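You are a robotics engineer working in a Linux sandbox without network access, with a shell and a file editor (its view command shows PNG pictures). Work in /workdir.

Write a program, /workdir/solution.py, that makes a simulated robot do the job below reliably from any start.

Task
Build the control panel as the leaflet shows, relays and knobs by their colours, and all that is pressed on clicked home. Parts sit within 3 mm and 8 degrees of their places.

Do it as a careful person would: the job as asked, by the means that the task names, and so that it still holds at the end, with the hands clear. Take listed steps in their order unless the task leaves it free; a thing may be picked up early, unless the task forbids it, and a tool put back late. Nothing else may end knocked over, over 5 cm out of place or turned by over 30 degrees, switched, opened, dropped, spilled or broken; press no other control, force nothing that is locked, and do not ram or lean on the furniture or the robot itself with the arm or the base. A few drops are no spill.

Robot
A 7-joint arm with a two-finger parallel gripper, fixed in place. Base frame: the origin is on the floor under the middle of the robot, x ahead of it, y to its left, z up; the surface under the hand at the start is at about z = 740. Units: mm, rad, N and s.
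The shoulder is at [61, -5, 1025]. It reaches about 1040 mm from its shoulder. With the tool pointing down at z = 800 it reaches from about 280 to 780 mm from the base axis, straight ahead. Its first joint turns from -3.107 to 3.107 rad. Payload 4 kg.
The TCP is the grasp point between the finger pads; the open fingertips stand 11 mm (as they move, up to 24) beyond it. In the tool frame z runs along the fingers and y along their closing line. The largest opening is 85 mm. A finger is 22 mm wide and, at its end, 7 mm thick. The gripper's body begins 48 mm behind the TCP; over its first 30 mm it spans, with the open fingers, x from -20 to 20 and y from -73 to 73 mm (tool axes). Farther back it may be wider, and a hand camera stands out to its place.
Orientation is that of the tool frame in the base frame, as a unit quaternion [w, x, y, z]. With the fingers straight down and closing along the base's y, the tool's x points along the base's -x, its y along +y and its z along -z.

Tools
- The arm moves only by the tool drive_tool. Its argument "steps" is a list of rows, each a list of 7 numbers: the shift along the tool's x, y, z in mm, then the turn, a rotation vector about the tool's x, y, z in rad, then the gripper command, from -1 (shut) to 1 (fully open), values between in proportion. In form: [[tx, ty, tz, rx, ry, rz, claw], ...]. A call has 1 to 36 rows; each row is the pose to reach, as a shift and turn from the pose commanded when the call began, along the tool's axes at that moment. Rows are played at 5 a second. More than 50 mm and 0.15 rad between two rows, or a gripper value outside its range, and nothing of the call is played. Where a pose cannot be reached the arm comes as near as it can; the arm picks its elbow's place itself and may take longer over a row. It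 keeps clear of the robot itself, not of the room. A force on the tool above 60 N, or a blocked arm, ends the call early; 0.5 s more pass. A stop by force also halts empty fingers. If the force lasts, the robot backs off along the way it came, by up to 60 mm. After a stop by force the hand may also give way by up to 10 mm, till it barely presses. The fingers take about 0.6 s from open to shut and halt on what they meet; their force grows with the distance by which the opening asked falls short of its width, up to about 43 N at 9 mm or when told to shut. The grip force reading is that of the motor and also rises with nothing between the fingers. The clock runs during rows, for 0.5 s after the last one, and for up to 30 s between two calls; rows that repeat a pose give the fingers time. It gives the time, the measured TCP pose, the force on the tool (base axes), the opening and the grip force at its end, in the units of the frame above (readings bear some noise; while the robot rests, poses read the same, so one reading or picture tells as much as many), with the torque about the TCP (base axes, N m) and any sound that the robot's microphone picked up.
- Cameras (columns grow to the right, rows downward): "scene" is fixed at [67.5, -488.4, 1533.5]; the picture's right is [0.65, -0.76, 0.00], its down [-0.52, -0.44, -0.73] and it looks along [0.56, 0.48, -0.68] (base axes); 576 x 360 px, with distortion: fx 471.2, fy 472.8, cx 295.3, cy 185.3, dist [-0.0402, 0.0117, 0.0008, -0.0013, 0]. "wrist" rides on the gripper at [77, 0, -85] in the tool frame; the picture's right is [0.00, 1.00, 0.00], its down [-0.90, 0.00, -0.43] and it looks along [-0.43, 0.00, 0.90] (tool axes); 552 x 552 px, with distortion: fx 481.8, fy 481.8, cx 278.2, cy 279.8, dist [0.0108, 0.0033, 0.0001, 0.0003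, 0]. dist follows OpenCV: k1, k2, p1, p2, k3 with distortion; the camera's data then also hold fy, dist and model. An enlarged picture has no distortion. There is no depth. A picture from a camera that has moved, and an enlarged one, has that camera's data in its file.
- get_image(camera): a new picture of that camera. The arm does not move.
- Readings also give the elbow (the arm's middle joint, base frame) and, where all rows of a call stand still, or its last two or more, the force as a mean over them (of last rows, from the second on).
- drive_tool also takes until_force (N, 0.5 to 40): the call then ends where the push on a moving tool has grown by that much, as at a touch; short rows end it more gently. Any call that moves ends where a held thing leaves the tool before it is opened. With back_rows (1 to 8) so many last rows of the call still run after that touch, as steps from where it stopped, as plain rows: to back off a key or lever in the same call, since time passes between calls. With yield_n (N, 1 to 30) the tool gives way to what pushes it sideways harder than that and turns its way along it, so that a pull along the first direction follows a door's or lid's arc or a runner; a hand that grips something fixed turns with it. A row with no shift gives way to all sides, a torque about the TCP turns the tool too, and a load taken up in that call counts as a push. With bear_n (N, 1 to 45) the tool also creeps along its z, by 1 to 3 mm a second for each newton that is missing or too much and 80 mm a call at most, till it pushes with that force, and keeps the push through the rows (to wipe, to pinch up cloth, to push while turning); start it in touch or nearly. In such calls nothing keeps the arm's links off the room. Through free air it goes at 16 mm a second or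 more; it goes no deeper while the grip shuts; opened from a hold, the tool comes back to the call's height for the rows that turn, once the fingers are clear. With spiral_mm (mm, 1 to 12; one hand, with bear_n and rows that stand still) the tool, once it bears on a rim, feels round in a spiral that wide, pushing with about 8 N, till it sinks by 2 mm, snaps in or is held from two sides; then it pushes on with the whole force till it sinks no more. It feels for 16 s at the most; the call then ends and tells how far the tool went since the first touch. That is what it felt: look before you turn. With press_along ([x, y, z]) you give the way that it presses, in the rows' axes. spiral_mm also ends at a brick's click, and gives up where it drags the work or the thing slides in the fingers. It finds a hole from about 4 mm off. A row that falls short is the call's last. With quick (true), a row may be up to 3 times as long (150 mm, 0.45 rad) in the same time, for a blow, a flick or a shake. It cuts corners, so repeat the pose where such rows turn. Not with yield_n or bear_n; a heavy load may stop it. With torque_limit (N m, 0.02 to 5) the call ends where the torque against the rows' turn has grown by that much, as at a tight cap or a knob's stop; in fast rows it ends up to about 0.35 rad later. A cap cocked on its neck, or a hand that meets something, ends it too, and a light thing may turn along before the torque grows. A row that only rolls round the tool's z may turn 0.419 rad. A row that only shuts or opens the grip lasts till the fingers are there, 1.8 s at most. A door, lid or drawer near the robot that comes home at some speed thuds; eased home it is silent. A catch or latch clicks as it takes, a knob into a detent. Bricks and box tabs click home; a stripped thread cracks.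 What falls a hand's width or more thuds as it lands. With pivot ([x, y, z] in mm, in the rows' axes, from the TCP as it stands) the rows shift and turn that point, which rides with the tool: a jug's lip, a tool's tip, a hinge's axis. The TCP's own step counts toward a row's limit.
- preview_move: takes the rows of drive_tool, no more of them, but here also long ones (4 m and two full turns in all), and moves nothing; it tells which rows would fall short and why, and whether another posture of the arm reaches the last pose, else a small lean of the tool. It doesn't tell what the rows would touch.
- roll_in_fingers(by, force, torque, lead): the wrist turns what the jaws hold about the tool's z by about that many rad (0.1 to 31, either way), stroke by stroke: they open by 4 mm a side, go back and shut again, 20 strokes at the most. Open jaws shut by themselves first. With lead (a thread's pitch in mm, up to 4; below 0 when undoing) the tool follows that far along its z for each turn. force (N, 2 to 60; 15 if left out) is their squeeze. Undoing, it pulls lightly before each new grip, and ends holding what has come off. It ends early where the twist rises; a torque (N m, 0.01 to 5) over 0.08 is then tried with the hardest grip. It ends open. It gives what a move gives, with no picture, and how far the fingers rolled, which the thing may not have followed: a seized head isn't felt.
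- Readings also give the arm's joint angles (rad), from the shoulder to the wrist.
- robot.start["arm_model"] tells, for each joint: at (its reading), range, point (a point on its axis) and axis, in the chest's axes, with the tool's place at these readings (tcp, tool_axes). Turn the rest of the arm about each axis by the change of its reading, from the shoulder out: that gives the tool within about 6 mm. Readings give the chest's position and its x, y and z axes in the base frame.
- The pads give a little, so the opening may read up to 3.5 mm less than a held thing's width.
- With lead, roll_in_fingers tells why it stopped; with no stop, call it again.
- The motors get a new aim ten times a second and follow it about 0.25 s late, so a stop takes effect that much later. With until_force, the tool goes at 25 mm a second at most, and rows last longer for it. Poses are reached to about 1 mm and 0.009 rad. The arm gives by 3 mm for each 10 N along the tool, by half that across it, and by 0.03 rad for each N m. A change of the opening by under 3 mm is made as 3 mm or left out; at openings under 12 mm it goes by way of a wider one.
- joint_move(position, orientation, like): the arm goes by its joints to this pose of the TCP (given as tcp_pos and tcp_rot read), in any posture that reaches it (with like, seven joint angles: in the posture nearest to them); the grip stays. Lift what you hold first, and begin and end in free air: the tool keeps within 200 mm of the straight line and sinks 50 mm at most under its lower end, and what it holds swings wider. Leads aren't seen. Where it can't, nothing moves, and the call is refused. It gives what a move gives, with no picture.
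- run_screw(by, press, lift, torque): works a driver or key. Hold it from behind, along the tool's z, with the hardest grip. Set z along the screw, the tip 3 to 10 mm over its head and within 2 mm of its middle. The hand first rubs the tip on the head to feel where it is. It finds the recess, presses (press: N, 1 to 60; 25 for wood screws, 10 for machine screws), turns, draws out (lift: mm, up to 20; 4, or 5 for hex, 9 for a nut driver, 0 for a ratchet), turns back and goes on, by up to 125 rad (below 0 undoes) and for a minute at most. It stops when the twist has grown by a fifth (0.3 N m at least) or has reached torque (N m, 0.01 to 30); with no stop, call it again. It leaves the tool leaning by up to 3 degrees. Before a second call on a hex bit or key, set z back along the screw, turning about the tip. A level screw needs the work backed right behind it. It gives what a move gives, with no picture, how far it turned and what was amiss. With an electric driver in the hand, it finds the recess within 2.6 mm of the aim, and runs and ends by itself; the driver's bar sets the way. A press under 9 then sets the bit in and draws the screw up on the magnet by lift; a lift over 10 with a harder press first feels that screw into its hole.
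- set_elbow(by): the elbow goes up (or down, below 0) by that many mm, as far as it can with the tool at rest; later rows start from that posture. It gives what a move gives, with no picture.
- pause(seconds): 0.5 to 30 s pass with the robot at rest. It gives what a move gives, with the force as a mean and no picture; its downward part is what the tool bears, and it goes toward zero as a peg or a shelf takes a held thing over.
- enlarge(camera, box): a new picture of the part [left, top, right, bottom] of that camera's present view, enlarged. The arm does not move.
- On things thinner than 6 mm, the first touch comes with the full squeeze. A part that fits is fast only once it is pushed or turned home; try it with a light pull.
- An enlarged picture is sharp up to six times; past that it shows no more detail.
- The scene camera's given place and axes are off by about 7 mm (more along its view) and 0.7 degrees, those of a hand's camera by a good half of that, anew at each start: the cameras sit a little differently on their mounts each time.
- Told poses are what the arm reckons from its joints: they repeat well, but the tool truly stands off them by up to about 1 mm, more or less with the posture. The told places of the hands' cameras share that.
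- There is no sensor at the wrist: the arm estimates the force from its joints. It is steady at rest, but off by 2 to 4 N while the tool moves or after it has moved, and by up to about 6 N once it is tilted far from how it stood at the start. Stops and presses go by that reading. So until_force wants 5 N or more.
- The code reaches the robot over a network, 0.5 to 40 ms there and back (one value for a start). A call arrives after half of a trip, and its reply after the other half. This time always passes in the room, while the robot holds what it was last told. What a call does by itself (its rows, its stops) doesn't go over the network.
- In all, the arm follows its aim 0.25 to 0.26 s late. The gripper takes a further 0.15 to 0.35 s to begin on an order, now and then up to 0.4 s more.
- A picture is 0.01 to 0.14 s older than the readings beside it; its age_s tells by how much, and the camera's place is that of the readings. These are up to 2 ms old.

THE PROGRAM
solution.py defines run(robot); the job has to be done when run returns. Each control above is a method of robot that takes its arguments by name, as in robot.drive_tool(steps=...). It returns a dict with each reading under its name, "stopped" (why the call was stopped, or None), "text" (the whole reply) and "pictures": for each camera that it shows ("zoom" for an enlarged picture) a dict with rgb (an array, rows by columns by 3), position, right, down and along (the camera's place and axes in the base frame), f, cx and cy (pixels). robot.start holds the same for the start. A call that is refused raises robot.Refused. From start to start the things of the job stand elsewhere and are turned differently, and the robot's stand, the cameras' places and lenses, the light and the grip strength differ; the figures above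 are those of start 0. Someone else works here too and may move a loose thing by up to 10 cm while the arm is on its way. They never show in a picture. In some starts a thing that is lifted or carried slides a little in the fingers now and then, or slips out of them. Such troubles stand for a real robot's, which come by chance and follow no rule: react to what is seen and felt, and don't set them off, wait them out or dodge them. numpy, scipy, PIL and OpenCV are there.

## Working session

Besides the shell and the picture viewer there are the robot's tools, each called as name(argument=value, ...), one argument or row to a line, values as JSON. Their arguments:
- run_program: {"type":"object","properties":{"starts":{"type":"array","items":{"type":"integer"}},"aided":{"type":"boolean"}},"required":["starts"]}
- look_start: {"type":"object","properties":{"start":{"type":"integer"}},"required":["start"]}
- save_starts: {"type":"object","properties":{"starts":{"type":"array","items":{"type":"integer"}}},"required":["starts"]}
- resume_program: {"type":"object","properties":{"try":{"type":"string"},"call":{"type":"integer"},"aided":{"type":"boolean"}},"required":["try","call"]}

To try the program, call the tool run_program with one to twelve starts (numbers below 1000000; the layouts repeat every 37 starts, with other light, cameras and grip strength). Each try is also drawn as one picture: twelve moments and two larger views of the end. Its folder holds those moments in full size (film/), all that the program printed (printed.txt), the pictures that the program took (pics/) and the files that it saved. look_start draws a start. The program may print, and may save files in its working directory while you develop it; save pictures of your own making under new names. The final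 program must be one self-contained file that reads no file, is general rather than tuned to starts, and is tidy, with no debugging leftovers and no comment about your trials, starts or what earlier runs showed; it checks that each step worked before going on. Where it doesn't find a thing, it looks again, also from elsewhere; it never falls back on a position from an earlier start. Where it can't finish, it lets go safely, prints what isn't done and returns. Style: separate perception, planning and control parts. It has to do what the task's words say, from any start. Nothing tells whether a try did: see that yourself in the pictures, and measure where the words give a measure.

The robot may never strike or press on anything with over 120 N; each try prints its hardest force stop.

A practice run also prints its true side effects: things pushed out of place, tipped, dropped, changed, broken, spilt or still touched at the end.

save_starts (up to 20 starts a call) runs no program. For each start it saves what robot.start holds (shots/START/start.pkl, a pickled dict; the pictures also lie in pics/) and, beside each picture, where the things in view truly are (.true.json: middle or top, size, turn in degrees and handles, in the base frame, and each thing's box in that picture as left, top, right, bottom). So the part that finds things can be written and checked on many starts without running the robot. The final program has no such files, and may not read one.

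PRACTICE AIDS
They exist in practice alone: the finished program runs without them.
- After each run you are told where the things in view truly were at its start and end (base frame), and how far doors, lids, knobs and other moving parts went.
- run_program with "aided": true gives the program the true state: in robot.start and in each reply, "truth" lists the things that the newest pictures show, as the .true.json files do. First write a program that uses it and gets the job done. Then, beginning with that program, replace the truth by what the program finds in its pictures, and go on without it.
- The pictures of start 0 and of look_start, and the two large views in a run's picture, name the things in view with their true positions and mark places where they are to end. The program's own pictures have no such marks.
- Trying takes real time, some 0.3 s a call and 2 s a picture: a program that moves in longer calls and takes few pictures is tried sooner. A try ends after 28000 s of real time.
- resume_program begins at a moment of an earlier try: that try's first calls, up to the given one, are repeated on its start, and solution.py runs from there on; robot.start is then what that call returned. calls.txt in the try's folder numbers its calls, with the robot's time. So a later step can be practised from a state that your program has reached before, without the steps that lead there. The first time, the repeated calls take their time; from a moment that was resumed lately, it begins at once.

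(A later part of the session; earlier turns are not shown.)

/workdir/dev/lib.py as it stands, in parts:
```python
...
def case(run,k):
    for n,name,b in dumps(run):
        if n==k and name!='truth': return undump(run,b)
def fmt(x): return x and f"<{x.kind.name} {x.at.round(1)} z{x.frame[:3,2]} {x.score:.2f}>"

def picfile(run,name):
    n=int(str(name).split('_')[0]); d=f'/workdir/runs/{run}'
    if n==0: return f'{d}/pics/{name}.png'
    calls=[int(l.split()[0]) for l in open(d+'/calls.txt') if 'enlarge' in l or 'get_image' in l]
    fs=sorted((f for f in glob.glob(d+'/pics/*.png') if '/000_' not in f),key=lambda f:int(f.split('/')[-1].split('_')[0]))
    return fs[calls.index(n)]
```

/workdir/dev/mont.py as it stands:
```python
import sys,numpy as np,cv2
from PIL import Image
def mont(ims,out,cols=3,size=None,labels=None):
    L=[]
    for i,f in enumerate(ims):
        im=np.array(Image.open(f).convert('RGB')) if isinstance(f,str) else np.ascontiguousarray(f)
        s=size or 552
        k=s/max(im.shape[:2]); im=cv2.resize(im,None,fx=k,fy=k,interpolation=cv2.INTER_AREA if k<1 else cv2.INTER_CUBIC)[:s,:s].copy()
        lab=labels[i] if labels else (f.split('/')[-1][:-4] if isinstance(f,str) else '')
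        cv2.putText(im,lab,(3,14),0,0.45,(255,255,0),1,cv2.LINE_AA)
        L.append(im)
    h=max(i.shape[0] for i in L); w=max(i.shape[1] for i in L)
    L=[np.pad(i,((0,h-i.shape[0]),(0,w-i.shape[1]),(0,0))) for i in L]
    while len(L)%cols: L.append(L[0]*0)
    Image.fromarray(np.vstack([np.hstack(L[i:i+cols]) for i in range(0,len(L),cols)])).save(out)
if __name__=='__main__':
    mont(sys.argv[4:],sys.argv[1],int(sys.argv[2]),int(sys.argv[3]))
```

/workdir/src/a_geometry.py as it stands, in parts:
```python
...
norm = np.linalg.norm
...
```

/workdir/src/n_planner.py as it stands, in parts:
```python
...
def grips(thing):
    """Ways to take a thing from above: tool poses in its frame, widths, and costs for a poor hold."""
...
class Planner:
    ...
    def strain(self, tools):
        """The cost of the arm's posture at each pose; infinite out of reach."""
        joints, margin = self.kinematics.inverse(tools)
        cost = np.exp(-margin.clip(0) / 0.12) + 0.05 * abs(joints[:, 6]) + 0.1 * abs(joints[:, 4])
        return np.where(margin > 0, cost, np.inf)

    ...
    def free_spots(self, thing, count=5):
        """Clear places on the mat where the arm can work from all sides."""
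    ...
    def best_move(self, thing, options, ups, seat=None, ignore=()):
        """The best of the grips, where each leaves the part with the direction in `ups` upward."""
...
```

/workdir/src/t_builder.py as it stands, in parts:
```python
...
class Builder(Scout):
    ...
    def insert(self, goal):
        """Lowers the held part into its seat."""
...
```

run_program(
  starts=[5,1],
)

```text
start 5: the program ran to its end; ended at 1268 s after 942 calls; force stops 0; side effects: none; picture: runs/012_start5/film.png
truly, at the start (base frame, mm): spacer pillar middle [492.0, 214.0, 767.0], turned -118.0 degrees; spacer pillar middle [562.0, 498.0, 767.0], turned 91.0 degrees; spacer pillar middle [589.0, 453.0, 767.0], turned 139.0 degrees; spacer pillar middle [458.0, 469.0, 767.0], turned 11.0 degrees; faceplate middle [693.0, 379.0, 769.0], turned -90.0 degrees; blue relay middle [670.0, -45.0, 759.0], turned 78.0 degrees; orange relay middle [711.0, -119.0, 763.0], turned -90.0 degrees; white relay middle [672.0, -146.0, 759.0], turned 8.0 degrees; yellow relay middle [677.0, -201.0, 759.0], turned -171.0 degrees; fuse carrier middle [425.0, 138.0, 748.0], turned -160.0 degrees; fuse carrier middle [503.0, -159.0, 758.0], turned -28.0 degrees; timer module middle [558.0, -266.0, 762.0], turned 20.0 degrees; retaining cap middle [532.0, 233.0, 757.0], turned -33.0 degrees; retaining cap middle [540.0, 414.0, 757.0], turned 27.0 degrees; retaining cap middle [452.0, 503.0, 757.0], turned -29.0 degrees; retaining cap middle [724.0, 194.0, 757.0], turned -63.0 degrees
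truly, at the end (base frame, mm): spacer pillar middle [492.0, 214.0, 767.0], turned -118.0 degrees; spacer pillar middle [562.0, 498.0, 767.0], turned 91.0 degrees; spacer pillar middle [589.0, 453.0, 767.0], turned 139.0 degrees; spacer pillar middle [458.0, 469.0, 767.0], turned 11.0 degrees; faceplate middle [693.0, 379.0, 769.0], turned -90.0 degrees; blue relay middle [627.0, 85.0, 784.0], turned -90.0 degrees; orange relay middle [627.0, 173.0, 784.0], turned -90.0 degrees; white relay middle [627.0, 41.0, 784.0], turned -90.0 degrees; yellow relay middle [627.0, 129.0, 784.0], turned -90.0 degrees; fuse carrier middle [673.0, 43.0, 782.0], turned 104.0 degrees; fuse carrier middle [673.0, 79.0, 782.0], turned -44.0 degrees; timer module middle [626.0, -86.0, 768.0], turned -90.0 degrees; retaining cap middle [532.0, 233.0, 757.0], turned -33.0 degrees; retaining cap middle [540.0, 414.0, 757.0], turned 27.0 degrees; retaining cap middle [452.0, 503.0, 757.0], turned -29.0 degrees; retaining cap middle [724.0, 194.0, 757.0], turned -63.0 degrees
timer module: the timer module does not go into its seat; trying again
timer module: the timer module does not go into its seat; trying again
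timer module: the timer module does not go into its seat; trying again
timer module: the timer module does not go into its seat; trying again
timer module: the timer module does not go into its seat; trying again
timer module: the timer module does not go into its seat; trying again
timer module: the timer module does not go into its seat; trying again
timer module: the timer module does not go into its seat; trying again
timer module: the timer module does not go into its seat; trying again
timer module: the timer module does not go into its seat; trying again
timer module: the timer module does not go into its seat; trying again
Traceback (most recent call last):
  File "solution.py", line 1596, in run
    try: _run(_Robot(robot))
         ~~~~^^^^^^^^^^^^^^^
  File "solution.py", line 1521, in run
    builder.install(*todo[0], [kind for kind, _ in todo])
    ~~~~~~~~~~~~~~~^^^^^^^^^^^^^^^^^^^^^^^^^^^^^^^^^^^^^^
  File "solution.py", line 1564, in f
    try: r = fn(*a, **k)
             ~~^^^^^^^^^
  File "solution.py", line 1512, in install
    raise Trouble(f"the {kind.name} could not be fitted")
<run_path>.Trouble: the timer module could not be fitted

cpu 64

start 1: the program ran to its end; ended at 570 s after 390 calls; force stops 0; side effects: none; picture: runs/012_start1/film.png
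truly, at the start (base frame, mm): spacer pillar middle [359.0, 67.0, 767.0], turned 58.0 degrees; spacer pillar middle [624.0, 71.0, 757.0], turned -117.0 degrees; spacer pillar middle [592.0, 70.0, 767.0], turned 1.0 degrees; spacer pillar middle [397.0, 387.0, 767.0], turned 14.0 degrees; faceplate middle [543.0, 279.0, 769.0], turned -90.0 degrees; blue relay middle [574.0, -128.0, 759.0], turned -144.0 degrees; orange relay middle [521.0, -253.0, 759.0], turned 53.0 degrees; white relay middle [533.0, -293.0, 759.0], turned 138.0 degrees; yellow relay middle [561.0, -331.0, 763.0], turned -90.0 degrees; fuse carrier middle [574.0, 4.0, 758.0], turned 86.0 degrees; fuse carrier middle [295.0, -243.0, 758.0], turned -94.0 degrees; timer module middle [371.0, -334.0, 762.0], turned -157.0 degrees; retaining cap middle [368.0, 135.0, 757.0], turned 21.0 degrees; retaining cap middle [276.0, -16.0, 747.0], turned 157.0 degrees; retaining cap middle [289.0, 399.0, 757.0], turned -65.0 degrees; retaining cap middle [393.0, 244.0, 757.0], turned 67.0 degrees
truly, at the end (base frame, mm): spacer pillar middle [359.0, 67.0, 767.0], turned 58.0 degrees; spacer pillar middle [624.0, 71.0, 757.0], turned -117.0 degrees; spacer pillar middle [592.0, 70.0, 767.0], turned 1.0 degrees; faceplate middle [543.0, 279.0, 769.0], turned -90.0 degrees; blue relay middle [493.0, -186.0, 759.0], turned 2.0 degrees; orange relay middle [477.0, 73.0, 784.0], turned -90.0 degrees; white relay middle [533.0, -293.0, 759.0], turned 140.0 degrees; yellow relay middle [477.0, 29.0, 784.0], turned -90.0 degrees; fuse carrier middle [576.0, 4.0, 759.0], turned -3.0 degrees; fuse carrier middle [297.0, -243.0, 759.0], turned -5.0 degrees; timer module middle [371.0, -334.0, 762.0], turned -157.0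 degrees; retaining cap middle [368.0, 135.0, 757.0], turned 21.0 degrees; retaining cap middle [276.0, -16.0, 747.0], turned 157.0 degrees; retaining cap middle [393.0, 244.0, 757.0], turned 67.0 degrees; teal knob middle [393.0, -166.0, 759.0], turned -113.0 degrees; purple knob middle [333.0, -208.0, 759.0], turned 174.0 degrees
Traceback (most recent call last):
  File "solution.py", line 1596, in run
    try: _run(_Robot(robot))
         ~~~~^^^^^^^^^^^^^^^
  File "solution.py", line 1521, in run
    builder.install(*todo[0], [kind for kind, _ in todo])
    ~~~~~~~~~~~~~~~^^^^^^^^^^^^^^^^^^^^^^^^^^^^^^^^^^^^^^
  File "solution.py", line 1564, in f
    try: r = fn(*a, **k)
             ~~^^^^^^^^^
  File "solution.py", line 1512, in install
    raise Trouble(f"the {kind.name} could not be fitted")
<run_path>.Trouble: the blue relay could not be fitted

cpu 33
```

```bash
cd /workdir && cut -c1-220 runs/012_start5/log.txt | sed -n 12,135p
```

```text
[20 39s] read_colours#12 () -> (white knob teal knob purple knob) 0.0s
[36 60s] find_marks#14 () -> ([693.  379.6 770.8]r[-0.1 -0.   0.1] 1.00) 0.1s
[36 60s] find_faceplate#13 () -> <faceplate [692.8 379.5 770.8] z[-0.  0.  1.] 1.00> 0.2s
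[36 60s] find_parts#15 () -> (<timer module [ 558.3 -265.9  762.3] z[-0.34  0.94  0.  ] 0.94> <spacer pillar [588.9 453.4 767.2] z[-0.  0.  1.] 0.96> <spacer pillar [561.8 498.4 767.2] z[-0.  0.  1.] 0.95> <retaining cap
[40 80s] find_parts#16 () -> (<orange relay [ 711.1 -118.7  763.8] z[-0. -0.  1.] 0.91>) 0.3s
[40 80s] measure#17 (orange relay [ 711.1 -118.7  763.8]) -> <orange relay [ 711.1 -118.7  763.8] z[-0. -0.  1.] 0.90> 0.2s
[40 80s] inspect (<orange relay [ 711.3 -118.4  763.8] z[-0. -0.  1.] 0.85>) -> True 0.5s
[40 80s] next_move#18 () -> <move 0/0 w18+12 c1.8 hold[ 0.  0. 20.] to[626.9 173.2 784.3] up1 fits=True> 0.1s
[42 83s] follow_up#19 (<orange relay [ 711.1 -118.7  763.8] z[-0. -0.  1.] 0.90>) -> <orange relay [ 711.4 -119.5  763.8] z[-0. -0.  1.] 0.89> 0.0s
[48 90s] in_fingers#20 (<orange relay [ 711.4 -119.6  763.8] z[0. 0. 1.] 0.90>) -> <orange relay [ 711.4 -119.7  763.8] z[0. 0. 1.] 0.92> 0.0s
[48 90s] look_in_hand () -> <orange relay [-0.7  0.1 20.8] z[-0.  0. -1.] 0.92> 0.0s
[49 91s] take () -> None 0.1s
[53 96s] in_fingers#21 (<orange relay [627.  173.4 805.3] z[0.01 0.   1.  ] 0.90>) -> <orange relay [628.2 173.4 804.3] z[0. 0. 1.] 0.73> 0.0s
[53 96s] look_in_hand () -> <orange relay [ 0.6  0.1 21.8] z[-0.01  0.   -1.  ] 0.73> 0.0s
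[54 96s] sight_seat ([626.9 173.2 784.3]r[  -0.    -0.  -179.9]) -> [627.3 173.3 784.3]r[  -0.    -0.  -179.9] 0.0s
[58 101s] insert ([626.9 173.2 784.3]r[  -0.    -0.  -179.9]) -> None 0.1s
[69 118s] press_with_fingertips () -> None 0.0s
[70 118s] follow_up#22 (<orange relay [626.9 173.2 784.3] z[0. 0. 1.] 0.90>) -> <orange relay [627.5 173.  784.3] z[ 0. -0.  1.] 0.83> 0.0s
[70 118s] fit_part () -> None 0.2s
[70 118s] install (orange relay) -> None 0.9s
[74 129s] find_parts#23 () -> (<yellow relay [ 677.2 -200.8  759.3] z[ 1.    0.08 -0.  ] 0.91>) 0.3s
[74 129s] measure#24 (yellow relay [ 677.2 -200.8  759.3]) -> <yellow relay [ 677.2 -200.8  759.3] z[ 1.    0.08 -0.  ] 0.91> 0.2s
[74 129s] inspect (<yellow relay [ 677.  -200.8  759.3] z[ 1.    0.06 -0.  ] 0.80>) -> True 0.5s
[74 129s] next_move#25 () -> <move 0/0 w27+12 c1.9 hold[ 0.  -0.  19.1] to[613.4 -85.8 759.3] up0 fits=False> 0.4s
[76 134s] follow_up#26 (<yellow relay [ 677.2 -200.8  759.3] z[ 1.    0.08 -0.  ] 0.91>) -> <yellow relay [ 676.8 -200.9  759.3] z[ 1.    0.07 -0.  ] 0.89> 0.0s
[82 139s] in_fingers#27 (<yellow relay [ 677.3 -200.9  759.3] z[ 1.    0.07 -0.  ] 0.91>) -> <yellow relay [ 677.4 -201.   759.3] z[ 1.    0.07 -0.  ] 0.96> 0.0s
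[82 139s] look_in_hand () -> <yellow relay [-0.4 -0.  19.5] z[-0. -1. -0.] 0.96> 0.0s
[83 141s] take () -> None 0.1s
[85 145s] in_fingers#28 (<yellow relay [613.5 -85.9 775. ] z[-0.38  0.93  0.  ] 0.91>) -> <yellow relay [613.8 -85.8 774.8] z[-0.38  0.93  0.  ] 0.97> 0.0s
[85 145s] look_in_hand () -> <yellow relay [-0.2  0.  19.7] z[-0. -1. -0.] 0.97> 0.0s
[92 154s] set_down ([613.4 -85.8 759.3]r[  22.9 -114.9 -114.9]) -> None 0.1s
[96 162s] find_parts#29 () -> (<yellow relay [613.4 -85.4 759.3] z[ 0.38 -0.93  0.  ] 0.90>) 0.2s
[96 162s] measure#30 (yellow relay [613.4 -85.4 759.3]) -> <yellow relay [613.4 -85.4 759.3] z[-0.38  0.93 -0.  ] 0.90> 0.2s
[96 162s] inspect (<yellow relay [613.7 -85.2 759.3] z[-0.39  0.92  0.  ] 0.91>) -> True 0.5s
[96 162s] next_move#31 () -> <move 30/60 w24+12 c5.3 hold[-2.   0.  25.3] to[568.3 -55.9 763.8] up1 fits=False> 0.4s
[98 168s] follow_up#32 (<yellow relay [613.4 -85.4 759.3] z[-0.38  0.93 -0.  ] 0.90>) -> <yellow relay [613.6 -85.3 759.3] z[-0.39  0.92 -0.  ] 0.85> 0.0s
[104 174s] in_fingers#33 (<yellow relay [613.4 -85.4 759.3] z[-0.38  0.92 -0.  ] 0.90>) -> <yellow relay [613.4 -85.4 759.3] z[-0.38  0.92 -0.  ] 0.89> 0.0s
[104 174s] look_in_hand () -> <yellow relay [-1.4  0.  25.3] z[ 0.87 -0.   -0.5 ] 0.89> 0.0s
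[105 176s] take () -> None 0.1s
[107 180s] in_fingers#34 (<yellow relay [568.2 -56.  779.8] z[ 0. -0.  1.] 0.90>) -> <yellow relay [568.2 -55.8 779.9] z[ 0.   -0.01  1.  ] 0.95> 0.0s
[107 180s] look_in_hand () -> <yellow relay [-1.3  0.1 25.4] z[ 0.86  0.   -0.5 ] 0.95> 0.0s
[114 188s] set_down ([568.3 -55.9 763.8]r[ 0. -0.  0.]) -> None 0.1s
[118 193s] find_parts#35 () -> (<yellow relay [568.2 -55.3 763.8] z[0. 0. 1.] 0.92>) 0.3s
[118 193s] measure#36 (yellow relay [568.2 -55.3 763.8]) -> <yellow relay [568.2 -55.3 763.8] z[0. 0. 1.] 0.92> 0.2s
[118 193s] inspect (<yellow relay [568.  -55.5 764. ] z[0. 0. 1.] 0.90>) -> True 0.5s
[118 193s] next_move#37 () -> <move 0/0 w18+12 c2.1 hold[ 0.  0. 26.] to[627.  129.2 784.3] up1 fits=True> 0.2s
[120 198s] follow_up#38 (<yellow relay [568.2 -55.3 763.8] z[0. 0. 1.] 0.92>) -> <yellow relay [568.4 -55.4 763.8] z[ 0. -0.  1.] 0.87> 0.0s
[126 204s] in_fingers#39 (<yellow relay [568.4 -56.3 763.8] z[-0.    0.01  1.  ] 0.92>) -> <yellow relay [568.5 -56.3 763.8] z[-0.    0.01  1.  ] 0.87> 0.0s
[126 204s] look_in_hand () -> <yellow relay [ 0.1 -0.1 25.9] z[ 0.  0. -1.] 0.87> 0.0s
[127 206s] take () -> None 0.1s
[131 210s] in_fingers#40 (<yellow relay [626.4 128.9 805.9] z[-0.  0.  1.] 0.92>) -> <yellow relay [626.3 128.9 806. ] z[0. 0. 1.] 0.88> 0.0s
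[131 210s] look_in_hand () -> <yellow relay [-0.1 -0.  25.8] z[ 0.  0. -1.] 0.88> 0.0s
[132 210s] sight_seat ([627.  129.2 784.3]r[  -0.    -0.  -179.9]) -> [627.4 129.2 784.3]r[  -0.    -0.  -179.9] 0.0s
[136 215s] insert ([627.  129.2 784.3]r[  -0.    -0.  -179.9]) -> None 0.1s
[148 234s] press_with_fingertips () -> None 0.0s
[149 234s] follow_up#41 (<yellow relay [627.  129.2 784.3] z[0. 0. 1.] 0.92>) -> <yellow relay [627.8 128.9 784.3] z[ 0. -0.  1.] 0.84> 0.0s
[149 234s] fit_part () -> None 0.2s
[149 234s] install (yellow relay) -> None 3.2s
[153 242s] find_parts#42 () -> (<blue relay [670.2 -44.6 759.3] z[ 0.42 -0.91  0.  ] 0.91>) 0.3s
[153 242s] measure#43 (blue relay [670.2 -44.6 759.3]) -> <blue relay [670.2 -44.6 759.3] z[ 0.42 -0.91  0.  ] 0.91> 0.2s
[153 242s] inspect (<blue relay [669.9 -44.3 759.3] z[ 0.41 -0.91  0.  ] 0.77>) -> True 0.5s
[153 242s] next_move#44 () -> <move 30/60 w24+12 c4.9 hold[-0.  -0.  24.3] to[628.3 -70.8 763.8] up1 fits=False> 0.4s
[155 247s] follow_up#45 (<blue relay [670.2 -44.6 759.3] z[ 0.42 -0.91  0.  ] 0.91>) -> <blue relay [669.7 -44.8 759.3] z[ 0.42 -0.91  0.  ] 0.88> 0.0s
[161 253s] in_fingers#46 (<blue relay [669.7 -44.8 759.3] z[ 0.42 -0.91  0.  ] 0.91>) -> <blue relay [669.8 -44.9 759.1] z[ 0.42 -0.91  0.  ] 0.92> 0.0s
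[161 253s] look_in_hand () -> <blue relay [ 0.7  0.  24. ] z[ 0.87 -0.   -0.5 ] 0.92> 0.0s
[162 254s] take () -> None 0.1s
[164 260s] in_fingers#47 (<blue relay [627.7 -70.6 779.3] z[-0. -0.  1.] 0.91>) -> <blue relay [628.  -70.1 779.5] z[0. 0. 1.] 0.86> 0.0s
[164 260s] look_in_hand () -> <blue relay [ 1.1  0.1 24.3] z[ 0.87  0.   -0.5 ] 0.86> 0.0s
[171 269s] set_down ([628.3 -70.8 763.8]r[  0.    0.  157.5]) -> None 0.1s
[175 274s] find_parts#48 () -> (<blue relay [629.  -70.5 763.8] z[0. 0. 1.] 0.89>) 0.4s
[175 274s] measure#49 (blue relay [629.  -70.5 763.8]) -> <blue relay [629.  -70.5 763.8] z[0. 0. 1.] 0.89> 0.2s
[175 274s] inspect (<blue relay [628.7 -71.1 763.7] z[ 0.01 -0.    1.  ] 0.91>) -> True 0.7s
[175 274s] next_move#50 () -> <move 0/0 w18+12 c1.8 hold[ 0.  0. 20.] to[627.1  85.2 784.3] up1 fits=True> 0.1s
[177 278s] follow_up#51 (<blue relay [629.  -70.5 763.8] z[0. 0. 1.] 0.89>) -> <blue relay [628.9 -70.6 763.8] z[0. 0. 1.] 0.90> 0.0s
[183 285s] in_fingers#52 (<blue relay [628.6 -71.5 763.8] z[ 0. -0.  1.] 0.89>) -> <blue relay [628.8 -71.6 763.7] z[ 0. -0.  1.] 0.87> 0.0s
[183 285s] look_in_hand () -> <blue relay [-0.1  0.  20.2] z[ 0. -0. -1.] 0.87> 0.0s
[184 286s] take () -> None 0.1s
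[188 290s] in_fingers#53 (<blue relay [627.5  85.  804.9] z[ 0.   -0.01  1.  ] 0.89>) -> <blue relay [627.8  84.9 804.8] z[ 0.   -0.01  1.  ] 0.87> 0.0s
[188 290s] look_in_hand () -> <blue relay [-0.1  0.1 20.2] z[ 0. -0. -1.] 0.87> 0.0s
[189 290s] sight_seat ([627.1  85.2 784.3]r[  -0.    -0.  -179.9]) -> [627.1  85.3 784.3]r[  -0.    -0.  -179.9] 0.0s
[193 295s] insert ([627.1  85.2 784.3]r[  -0.    -0.  -179.9]) -> None 0.1s
[205 314s] press_with_fingertips () -> None 0.0s
[206 314s] follow_up#54 (<blue relay [627.1  85.2 784.3] z[0. 0. 1.] 0.89>) -> <blue relay [627.8  85.  784.3] z[ 0. -0.  1.] 0.83> 0.0s
[206 314s] fit_part () -> None 0.2s
[206 314s] install (blue relay) -> None 2.2s
[210 321s] find_parts#55 () -> (<white relay [ 672.3 -145.6  759.3] z[ 0.98  0.2  -0.  ] 0.88>) 0.4s
[210 321s] measure#56 (white relay [ 672.3 -145.6  759.3]) -> <white relay [ 672.3 -145.6  759.3] z[-0.98 -0.2   0.  ] 0.87> 0.2s
[210 321s] inspect (<white relay [ 672.1 -145.8  759.3] z[ 0.98  0.21 -0.  ] 0.77>) -> True 0.7s
[210 321s] next_move#57 () -> <move 38/52 w24+12 c5.2 hold[-0.  0. 25.] to[628.4 -85.8 763.8] up1 fits=False> 0.4s
[212 326s] follow_up#58 (<white relay [ 672.3 -145.6  759.3] z[-0.98 -0.2   0.  ] 0.87>) -> <white relay [ 672.2 -145.2  759.3] z[-0.98 -0.2   0.  ] 0.85> 0.0s
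[218 332s] in_fingers#59 (<white relay [ 672.3 -145.9  759.3] z[-0.98 -0.19 -0.  ] 0.87>) -> <white relay [ 672.2 -145.9  758.9] z[-0.98 -0.19 -0.02] 0.86> 0.0s
[218 332s] look_in_hand () -> <white relay [ 0.1  0.  25.1] z[ 0.8  0.  -0.6] 0.86> 0.0s
[219 333s] take () -> None 0.1s
[221 340s] in_fingers#60 (<white relay [627.8 -86.2 779.9] z[ 0. -0.  1.] 0.87>) -> <white relay [628.  -85.8 780.1] z[ 0. -0.  1.] 0.93> 0.0s
[221 340s] look_in_hand () -> <white relay [ 0.1  0.1 25.1] z[ 0.79  0.   -0.61] 0.93> 0.0s
[228 349s] set_down ([628.4 -85.8 763.8]r[  0.   -0.  -22.5]) -> None 0.1s
[232 355s] find_parts#61 () -> (<white relay [628.5 -85.7 763.8] z[ 0. -0.  1.] 0.84>) 0.3s
[232 355s] measure#62 (white relay [628.5 -85.7 763.8]) -> <white relay [628.5 -85.7 763.8] z[ 0. -0.  1.] 0.84> 0.2s
[232 355s] inspect (<white relay [628.3 -86.3 763.3] z[ 0.01 -0.    1.  ] 0.87>) -> True 0.5s
[232 355s] next_move#63 () -> <move 0/0 w18+12 c1.8 hold[ 0.  0. 20.] to[627.1  41.2 784.3] up1 fits=True> 0.1s
[234 359s] follow_up#64 (<white relay [628.5 -85.7 763.8] z[ 0. -0.  1.] 0.84>) -> <white relay [628.4 -86.  763.8] z[-0. -0.  1.] 0.86> 0.0s
[240 365s] in_fingers#65 (<white relay [628.1 -86.6 763.8] z[0.01 0.   1.  ] 0.84>) -> <white relay [628.2 -86.9 763.7] z[0. 0. 1.] 0.90> 0.0s
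[240 365s] look_in_hand () -> <white relay [ 0.8  0.2 20.2] z[-0.01  0.   -1.  ] 0.90> 0.0s
[241 366s] take () -> None 0.1s
[245 370s] in_fingers#66 (<white relay [626.5  41.3 805. ] z[-0.  0.  1.] 0.84>) -> <white relay [626.6  41.1 805. ] z[-0.01  0.    1.  ] 0.91> 0.0s
[245 370s] look_in_hand () -> <white relay [ 0.7  0.2 20.1] z[-0.  0. -1.] 0.91> 0.0s
[246 370s] sight_seat ([627.1  41.2 784.3]r[  -0.    -0.  -179.9]) -> [627.9  41.2 784.3]r[  -0.    -0.  -179.9] 0.0s
[250 375s] insert ([627.1  41.2 784.3]r[  -0.    -0.  -179.9]) -> None 0.1s
[262 394s] press_with_fingertips () -> None 0.0s
[263 394s] follow_up#67 (<white relay [627.1  41.2 784.3] z[0. 0. 1.] 0.84>) -> <white relay [628.3  41.5 784.3] z[ 0. -0.  1.] 0.80> 0.0s
[263 394s] fit_part () -> None 0.2s
[263 394s] install (white relay) -> None 2.2s
[267 404s] find_parts#68 () -> (<fuse carrier [ 504.7 -158.8  758.6] z[-0.29  0.96  0.  ] 0.91>) 0.2s
[267 404s] measure#69 (fuse carrier [ 504.7 -158.8  758.6]) -> <fuse carrier [ 504.7 -158.8  758.6] z[-0.29  0.96  0.  ] 0.91> 0.1s
[267 404s] inspect (<fuse carrier [ 502.9 -159.2  758.6] z[-0.31  0.95 -0.  ] 0.76>) -> True 0.4s
[267 404s] next_move#70 () -> <move 45/45 w17+12 c4.9 hold[ 2.4  0.  24.5] to[628.4 -85.8 763.8] up1 fits=False> 0.2s
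[269 409s] follow_up#71 (<fuse carrier [ 504.7 -158.8  758.6] z[-0.29  0.96  0.  ] 0.91>) -> <fuse carrier [ 504.6 -158.8  758.6] z[-0.29  0.96  0.  ] 0.88> 0.0s
[275 416s] in_fingers#72 (<fuse carrier [ 504.  -159.   758.6] z[-0.29  0.96  0.  ] 0.91>) -> <fuse carrier [ 504.1 -159.   758.9] z[-0.29  0.96  0.  ] 0.83> 0.0s
[275 416s] look_in_hand () -> <fuse carrier [ 2.8  0.  24.8] z[ 0.71  0.   -0.71] 0.83> 0.0s
[276 417s] take () -> None 0.1s
[278 422s] in_fingers#73 (<fuse carrier [627.9 -86.1 779.7] z[-0. -0.  1.] 0.91>) -> <fuse carrier [627.9 -86.2 779.7] z[-0. -0.  1.] 0.87> 0.0s
[278 422s] look_in_hand () -> <fuse carrier [ 2.9 -0.  24.9] z[ 0.71  0.   -0.71] 0.87> 0.0s
[285 431s] set_down ([628.4 -85.8 763.8]r[ 0.  0. 90.]) -> None 0.1s
[289 436s] find_parts#74 () -> (<fuse carrier [628.7 -86.4 763.8] z[-0. -0.  1.] 0.93>) 0.2s
```

```bash
cd /workdir && grep -n "install (yellow" runs/012_start1/log.txt; cut -c1-200 runs/012_start1/log.txt | sed -n '/install (yellow/,$p' | head -50
```

```text
58:[127 203s] install (yellow relay) -> None 1.0s
[127 203s] install (yellow relay) -> None 1.0s
[131 212s] find_parts#36 () -> (<blue relay [ 573.9 -127.9  758.8] z[ 0.97  0.25 -0.  ] 0.88>) 0.3s
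[131 212s] measure#37 (blue relay [ 573.9 -127.9  758.8]) -> <blue relay [ 573.9 -127.9  758.8] z[ 0.97  0.25 -0.  ] 0.88> 0.2s
[131 212s] inspect (<blue relay [ 573.7 -127.7  758.8] z[0.97 0.25 0.  ] 0.75>) -> True 0.5s
[131 212s] next_move#38 () -> <move 0/0 w27+12 c2.0 hold[ 0.  -0.  19.1] to[ 493.6 -185.9  758.8] up0 fits=False> 0.4s
[133 216s] follow_up#39 (<blue relay [ 573.9 -127.9  758.8] z[ 0.97  0.25 -0.  ] 0.88>) -> <blue relay [ 574.  -128.2  758.8] z[ 0.96  0.27 -0.  ] 0.90> 0.0s
[139 222s] in_fingers#40 (<blue relay [ 574.2 -128.1  758.8] z[0.96 0.27 0.  ] 0.88>) -> <blue relay [ 574.1 -128.   758.9] z[0.96 0.27 0.  ] 0.90> 0.0s
[139 222s] look_in_hand () -> <blue relay [-0.8  0.  19.5] z[ 0. -1. -0.] 0.90> 0.0s
[140 223s] take () -> None 0.1s
[142 227s] in_fingers#41 (<blue relay [ 493.1 -186.   775.3] z[-0.38  0.93 -0.  ] 0.88>) -> <blue relay [ 493.  -186.   775.4] z[-0.38  0.93 -0.  ] 0.92> 0.0s
[142 227s] look_in_hand () -> <blue relay [-0.7  0.  19.5] z[ 0. -1. -0.] 0.92> 0.0s
[149 236s] set_down ([ 493.6 -185.9  758.8]r[  22.9 -114.9 -114.9]) -> None 0.1s
[153 243s] find_parts#42 () -> (<blue relay [ 493.3 -185.9  758.8] z[ 0.38 -0.93 -0.  ] 0.89>) 0.3s
[153 243s] measure#43 (blue relay [ 493.3 -185.9  758.8]) -> <blue relay [ 493.3 -185.9  758.8] z[-0.38  0.92  0.  ] 0.89> 0.2s
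[153 243s] inspect (<blue relay [ 493.4 -185.7  758.7] z[-0.38  0.92  0.  ] 0.88>) -> True 0.5s
[153 243s] next_move#44 () -> <move 0/0 w24+12 c2.0 hold[ 0.  -0.  19.3] to[ 493.6 -185.9  758.8] up0 fits=False> 0.4s
[155 247s] follow_up#45 (<blue relay [ 493.3 -185.9  758.8] z[-0.38  0.92  0.  ] 0.89>) -> <blue relay [ 493.2 -185.9  758.8] z[-0.39  0.92 -0.  ] 0.89> 0.0s
[161 253s] in_fingers#46 (<blue relay [ 493.4 -185.8  758.8] z[-0.39  0.92 -0.  ] 0.89>) -> <blue relay [ 493.4 -186.   758.7] z[-0.39  0.92  0.  ] 0.91> 0.0s
[161 253s] look_in_hand () -> <blue relay [-0.5  0.  20.1] z[-1. -0. -0.] 0.91> 0.0s
[162 254s] take () -> None 0.1s
[164 257s] in_fingers#47 (<blue relay [ 492.8 -185.1  774.9] z[-0.92  0.39  0.  ] 0.89>) -> <blue relay [ 492.7 -185.1  774.9] z[-0.92  0.39  0.01] 0.90> 0.0s
[164 257s] look_in_hand () -> <blue relay [-0.6  0.1 20. ] z[-1. -0. -0.] 0.90> 0.0s
[171 266s] set_down ([ 493.6 -185.9  758.8]r[-78.5 -52.4  52.4]) -> None 0.1s
[175 275s] find_parts#48 () -> (<blue relay [ 493.4 -185.5  758.8] z[ 0.92 -0.39  0.  ] 0.88>) 0.3s
[175 275s] measure#49 (blue relay [ 493.4 -185.5  758.8]) -> <blue relay [ 493.4 -185.5  758.8] z[-0.92  0.39 -0.  ] 0.88> 0.2s
[175 275s] inspect (<blue relay [ 493.5 -185.7  758.7] z[-0.93  0.38  0.01] 0.89>) -> True 0.6s
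[175 275s] next_move#50 () -> <move 0/0 w24+12 c1.9 hold[-0.  -0.  19.3] to[ 493.6 -185.9  758.8] up0 fits=False> 0.4s
[177 278s] follow_up#51 (<blue relay [ 493.4 -185.5  758.8] z[-0.92  0.39 -0.  ] 0.88>) -> <blue relay [ 493.4 -185.6  758.8] z[-0.92  0.38 -0.  ] 0.91> 0.0s
[183 284s] in_fingers#52 (<blue relay [ 493.7 -184.9  758.8] z[-0.93  0.38 -0.  ] 0.88>) -> <blue relay [ 493.5 -184.9  758.9] z[-0.93  0.38  0.  ] 0.88> 0.0s
[183 284s] look_in_hand () -> <blue relay [ 0.1  0.1 19.7] z[-1. -0. -0.] 0.88> 0.0s
[184 286s] take () -> None 0.1s
[186 287s] in_fingers#53 (<blue relay [ 494.3 -185.8  774.4] z[-0.92  0.39 -0.  ] 0.88>) -> <blue relay [ 494.  -185.7  774.7] z[-0.92  0.39  0.  ] 0.90> 0.0s
[186 287s] look_in_hand () -> <blue relay [-0.1  0.1 19.5] z[-1. -0. -0.] 0.90> 0.0s
[193 296s] set_down ([ 493.6 -185.9  758.8]r[-78.5 -52.4  52.4]) -> None 0.1s
[197 305s] find_parts#54 () -> (<blue relay [ 493.9 -186.5  758.8] z[ 0.92 -0.38 -0.  ] 0.87>) 0.2s
[197 305s] measure#55 (blue relay [ 493.9 -186.5  758.8]) -> <blue relay [ 493.9 -186.5  758.8] z[-0.92  0.38  0.  ] 0.87> 0.2s
[197 305s] inspect (<blue relay [ 493.7 -186.6  758.5] z[-0.92  0.38 -0.  ] 0.88>) -> True 0.5s
[197 305s] next_move#56 () -> <move 0/0 w24+12 c1.9 hold[-0.  -0.  19.3] to[ 493.6 -185.9  758.8] up0 fits=False> 0.4s
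[199 308s] follow_up#57 (<blue relay [ 493.9 -186.5  758.8] z[-0.92  0.38  0.  ] 0.87>) -> <blue relay [ 493.4 -186.7  758.8] z[-0.93  0.37  0.  ] 0.90> 0.0s
[204 314s] in_fingers#58 (<blue relay [ 493.4 -186.6  758.8] z[-0.93  0.37  0.01] 0.87>) -> <blue relay [ 493.6 -186.7  758.6] z[-0.93  0.37  0.01] 0.88> 0.0s
[204 314s] look_in_hand () -> <blue relay [ 0.3  0.1 19.7] z[-1. -0.  0.] 0.88> 0.0s
[205 315s] take () -> None 0.1s
[207 317s] in_fingers#59 (<blue relay [ 493.5 -186.1  774.6] z[-0.92  0.38 -0.  ] 0.87>) -> <blue relay [ 493.7 -186.3  774.5] z[-0.92  0.38 -0.  ] 0.92> 0.0s
[207 317s] look_in_hand () -> <blue relay [ 0.3  0.1 19.7] z[-1. -0.  0.] 0.92> 0.0s
[214 326s] set_down ([ 493.6 -185.9  758.8]r[-78.5 -52.4  52.4]) -> None 0.1s
[218 335s] find_parts#60 () -> (<blue relay [ 494.1 -186.7  758.8] z[ 0.92 -0.38 -0.  ] 0.89>) 0.3s
[218 335s] measure#61 (blue relay [ 494.1 -186.7  758.8]) -> <blue relay [ 494.1 -186.7  758.8] z[-0.92  0.38  0.  ] 0.88> 0.2s
[218 335s] inspect (<blue relay [ 493.4 -186.3  758.9] z[-0.92  0.38 -0.  ] 0.87>) -> True 0.5s
[218 335s] next_move#62 () -> <move 0/0 w24+12 c1.9 hold[ 0.  -0.  19.3] to[ 493.6 -185.9  758.8] up0 fits=False> 0.4s
[220 338s] follow_up#63 (<blue relay [ 494.1 -186.7  758.8] z[-0.92  0.38  0.  ] 0.88>) -> <blue relay [ 494.2 -186.6  758.8] z[-0.93  0.38 -0.  ] 0.91> 0.0s
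```

```bash
cd /workdir && grep -n "timer" runs/012_start5/log.txt | grep -E "measure|in_hand" | cut -c1-200 | sed -n 1,12p; grep -E "insert|next_move|sight" runs/012_start5/log.txt | cut -c1-200 | sed -n '26,36p'; awk '$1>=54 && $1<=69' runs/012_start5/moves.txt | sed 's/ q \[[^]]*\]//' | cut -c1-230
```

```text
190:[400 597s] measure#101 (timer module [ 558.4 -265.7  762.3]) -> <timer module [ 558.4 -265.7  762.3] z[ 0.34 -0.94  0.  ] 0.91> 0.2s
195:[408 609s] look_in_hand () -> <timer module [ 1.9  0.  17.1] z[ 0.86 -0.   -0.51] 0.95> 0.0s
198:[411 615s] look_in_hand () -> <timer module [ 1.7 -0.  17. ] z[ 0.86 -0.   -0.51] 0.91> 0.0s
201:[420 627s] measure#107 (timer module [ 508.2 -220.7  768.3]) -> <timer module [ 508.2 -220.7  768.3] z[-0. -0.  1.] 0.89> 0.2s
206:[428 640s] look_in_hand () -> <timer module [-0.5  0.  19.8] z[ 0. -0. -1.] 0.98> 0.0s
209:[433 648s] look_in_hand () -> <timer module [-0.3  0.1 19.9] z[-0. -0. -1.] 0.90> 0.0s
214:[457 674s] look_in_hand () -> <timer module [-0.3  0.  19.9] z[ 0. -0. -1.] 0.96> 0.0s
218:[468 689s] measure#114 (timer module [628.  -85.8 768.3]) -> <timer module [628.  -85.8 768.3] z[-0.  0.  1.] 0.87> 0.2s
223:[476 700s] look_in_hand () -> <timer module [ 1.4  0.  16.5] z[ 0. -0. -1.] 0.90> 0.0s
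226:[481 707s] look_in_hand () -> <timer module [ 1.3  0.  16.5] z[ 0.  0. -1.] 0.89> 0.0s
231:[505 734s] look_in_hand () -> <timer module [ 1.4  0.2 16.5] z[ 0. -0. -1.] 0.91> 0.0s
235:[516 748s] measure#121 (timer module [628.3 -86.  768.3]) -> <timer module [628.3 -86.  768.3] z[-0.  0.  1.] 0.88> 0.2s
[400 597s] next_move#102 () -> <move 30/60 w50+12 c4.6 hold[ 2.  -0.  17.3] to[ 508.6 -221.   768.3] up1 fits=False> 0.4s
[420 627s] next_move#108 () -> <move 0/0 w50+12 c1.8 hold[ 0.   0.  19.5] to[671.  149.3 786.3] up1 fits=True> 0.2s
[434 648s] sight_seat ([671.  149.3 786.3]r[  -0.    -0.  -179.9]) -> [670.5 149.4 786.3]r[  -0.    -0.  -179.9] 0.0s
[454 669s] insert ([671.  149.3 786.3]r[  -0.    -0.  -179.9]) RAISES Trouble('the timer module does not go into its seat')
[468 689s] next_move#115 () -> <move 0/0 w50+12 c1.7 hold[ 2.   0.  16.5] to[671.  149.3 786.3] up1 fits=True> 0.2s
[482 707s] sight_seat ([671.  149.3 786.3]r[  -0.    -0.  -179.9]) -> [670.3 149.2 786.3]r[  -0.    -0.  -179.9] 0.0s
[502 728s] insert ([671.  149.3 786.3]r[  -0.    -0.  -179.9]) RAISES Trouble('the timer module does not go into its seat')
[516 748s] next_move#122 () -> <move 0/0 w50+12 c1.7 hold[ 2.   0.  16.5] to[671.  149.3 786.3] up1 fits=True> 0.2s
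[530 766s] sight_seat ([671.  149.3 786.3]r[  -0.    -0.  -179.9]) -> [670.  149.2 786.3]r[  -0.    -0.  -179.9] 0.0s
[549 785s] insert ([671.  149.3 786.3]r[  -0.    -0.  -179.9]) RAISES Trouble('the timer module does not go into its seat')
[563 804s] next_move#129 () -> <move 0/0 w50+12 c1.7 hold[ 2.   0.  16.5] to[671.  149.3 786.3] up1 fits=True> 0.2s
55 98s drive 4  [628.0, 173.2, 814.6] F [-1.0, -1.5, 0.4] gap 18.0 
56 99s drive 1  [627.9, 173.0, 815.1] F [-1.2, -1.9, -1.2] gap 18.0 
57 99s drive 1  [627.9, 173.0, 815.1] F [-1.4, -1.9, -0.9] gap 18.0 
58 101s drive 7 {'until_force': 8} [627.9, 173.4, 808.0] F [-1.0, -1.2, 0.6] gap 18.0 stopped in row 7: the force on the tool changed by as much as was asked; the commanded pose now lies on the row's line, as far along as the tool
59 103s drive 5 {'bear_n': 14} [628.1, 173.5, 807.5] F [-6.2, -2.8, 15.4] gap 18.0 
60 104s drive 5 {'bear_n': 20} [628.1, 173.5, 807.4] F [-7.8, -3.5, 20.0] gap 18.0 
61 106s drive 7 {'bear_n': 2} [628.1, 173.2, 807.9] F [-1.0, -1.3, 2.0] gap 18.0 
62 108s drive 3  [627.9, 173.5, 807.2] F [0.3, -0.1, 0.0] gap 25.5 
63 109s drive 5  [628.0, 173.3, 842.3] F [-1.2, 0.0, -0.9] gap 25.5 
64 110s drive 3  [626.7, 173.0, 834.2] F [-0.6, -1.9, -1.0] gap 25.5 
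65 112s drive 3  [626.7, 173.0, 834.2] F [-0.6, -1.9, -1.3] gap 0.0 
66 114s drive 7 {'until_force': 8} [627.7, 172.9, 821.6] F [-1.6, -2.7, 5.1] gap 0.0 
67 115s drive 5 {'bear_n': 25} [627.6, 173.2, 820.4] F [-9.2, -6.3, 23.1] gap 0.0 heard: snap
68 117s drive 7 {'bear_n': 2} [627.6, 172.9, 821.0] F [-0.3, -3.2, 2.4] gap 0.0 
69 118s drive 4  [627.4, 173.1, 844.9] F [0.8, -1.0, -1.6] gap 0.0 
```

```bash
cd /workdir && cat > /tmp/t.py <<'E'
import sys; sys.path.insert(0,'dev'); exec(open('dev/lib.py').read())
(pl,thing,seat),k=case('012_start1',44)
print(pl.bench.board, thing.frame, [fmt(t) for t in pl.bench.loose if norm(t.at-thing.at)<150])
options=grips(thing); pl.spots=pl.free_spots(thing); print(pl.spots)
back=-options[0][:,:3,2]; ups=np.tile(Z,(len(back),1))
ov=Planner.visit
def v(s,tools,*a):
    r=ov(s,tools,*a); print('visit',len(tools),np.isfinite(r).sum(),np.isfinite(s.strain(tools)).sum()); return r
Planner.visit=v
print(pl.best_move(thing,options,ups))
E
python /tmp/t.py 2>&1 | tail -50
```

```text
[[  1.    -0.     0.   483.21]
 [  0.     1.     0.     7.09]
 [  0.     0.     1.   749.84]
 [  0.     0.     0.     1.  ]] [[   0.92   -0.     -0.38  493.26]
 [   0.38   -0.      0.92 -185.92]
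 [  -0.     -1.      0.    758.84]
 [   0.      0.      0.      1.  ]] ['<teal knob [ 393.3 -165.9  758.8] z[ 0. -0. -1.] 0.92>', '<white knob [ 484.6 -304.5  758.8] z[ 0.  0. -1.] 0.80>', '<blue relay [ 493.3 -185.9  758.8] z[-0.38  0.92  0.  ] 0.89>', '<white relay [ 533.4 -292.4  758.8] z[ 0.96 -0.28  0.  ] 0.71>']
(array([[ 493.65, -185.89,  749.84],
       [ 463.75, -230.96,  749.84],
       [ 553.65, -185.75,  749.84],
       [ 403.78, -246.09,  749.84],
       [ 523.75, -230.82,  749.84]]), array([0.  , 0.57, 0.8 , 1.06, 1.63]))
visit 223 0 223
visit 223 0 223
None
```

```bash
cd /workdir && cat > dev/mv.sh <<'E'
#!/bin/sh
# mv.sh run from to
awk -v a=$2 -v b=$3 '$1>=a && $1<=b' /workdir/runs/$1/moves.txt | sed 's/ q \[[^]]*\]//; s/: the force on the tool changed by as much as was asked.*as far along as the tool//; s/ drive / /; s/until_force/uf/' | cut -c1-${4:-170}
E
chmod +x dev/mv.sh; dev/mv.sh 012_start5 435 454; python - <<'E'
import sys; sys.path.insert(0,'dev'); exec(open('dev/lib.py').read())
r='012_start5'
mont([picfile(r,n) for n in (418,420,433,434)]+['runs/003_start0/leafbig.png'][:0],'/tmp/a.png',2,552)
E
```

```text
435 649s 4  [670.8, 150.0, 818.1] F [-0.7, -1.4, -0.2] gap 50.1 
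436 650s 1  [670.1, 149.1, 818.0] F [-0.7, -0.6, -1.4] gap 50.1 
437 650s 1  [671.7, 149.1, 818.4] F [-1.9, -1.8, -1.0] gap 50.1 
438 652s 7 {'uf': 8} [672.7, 149.9, 812.7] F [1.2, 0.4, 2.3] gap 50.1 stopped in row 7 got
439 653s 3  [671.0, 149.9, 817.3] F [0.2, -3.1, -0.3] gap 50.1 
440 654s 1  [672.2, 149.1, 818.9] F [-0.8, -1.6, -0.5] gap 50.1 
441 655s 1  [672.2, 149.1, 818.8] F [-1.0, -1.4, -0.5] gap 50.1 
442 656s 8 {'uf': 8} [672.6, 149.7, 812.8] F [-1.4, -1.7, 2.7] gap 50.1 stopped in row 6 got
443 658s 3  [671.6, 150.1, 817.3] F [-0.8, -1.9, -1.4] gap 50.1 
444 658s 1  [669.8, 149.3, 818.4] F [0.1, -1.0, -0.8] gap 50.1 
445 659s 1  [669.3, 149.2, 818.0] F [-0.8, -1.6, -0.1] gap 50.1 
446 660s 7 {'uf': 8} [670.2, 149.5, 813.5] F [1.7, -2.6, 0.9] gap 50.1 stopped in row 5 got
447 662s 3  [669.7, 148.8, 818.0] F [-1.3, -2.5, -0.7] gap 50.1 
448 662s 1  [670.6, 148.3, 819.3] F [-1.5, -2.5, 0.0] gap 50.1 
449 663s 1  [670.1, 148.7, 817.3] F [-2.6, -2.7, 0.5] gap 50.1 
450 664s 7 {'uf': 8} [672.2, 149.4, 813.9] F [2.3, 2.1, 2.4] gap 50.1 stopped in row 5 got
451 666s 3  [670.8, 147.7, 817.8] F [-0.2, -0.5, -1.6] gap 50.1 
452 666s 1  [670.6, 151.0, 818.5] F [-1.5, -2.8, -0.7] gap 50.1 
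453 667s 1  [670.6, 150.8, 818.3] F [-1.3, -3.0, -0.7] gap 50.1 
454 669s 7 {'uf': 8} [672.3, 149.9, 812.7] F [-0.5, -2.9, 1.7] gap 50.1 stopped in row 7 got
```

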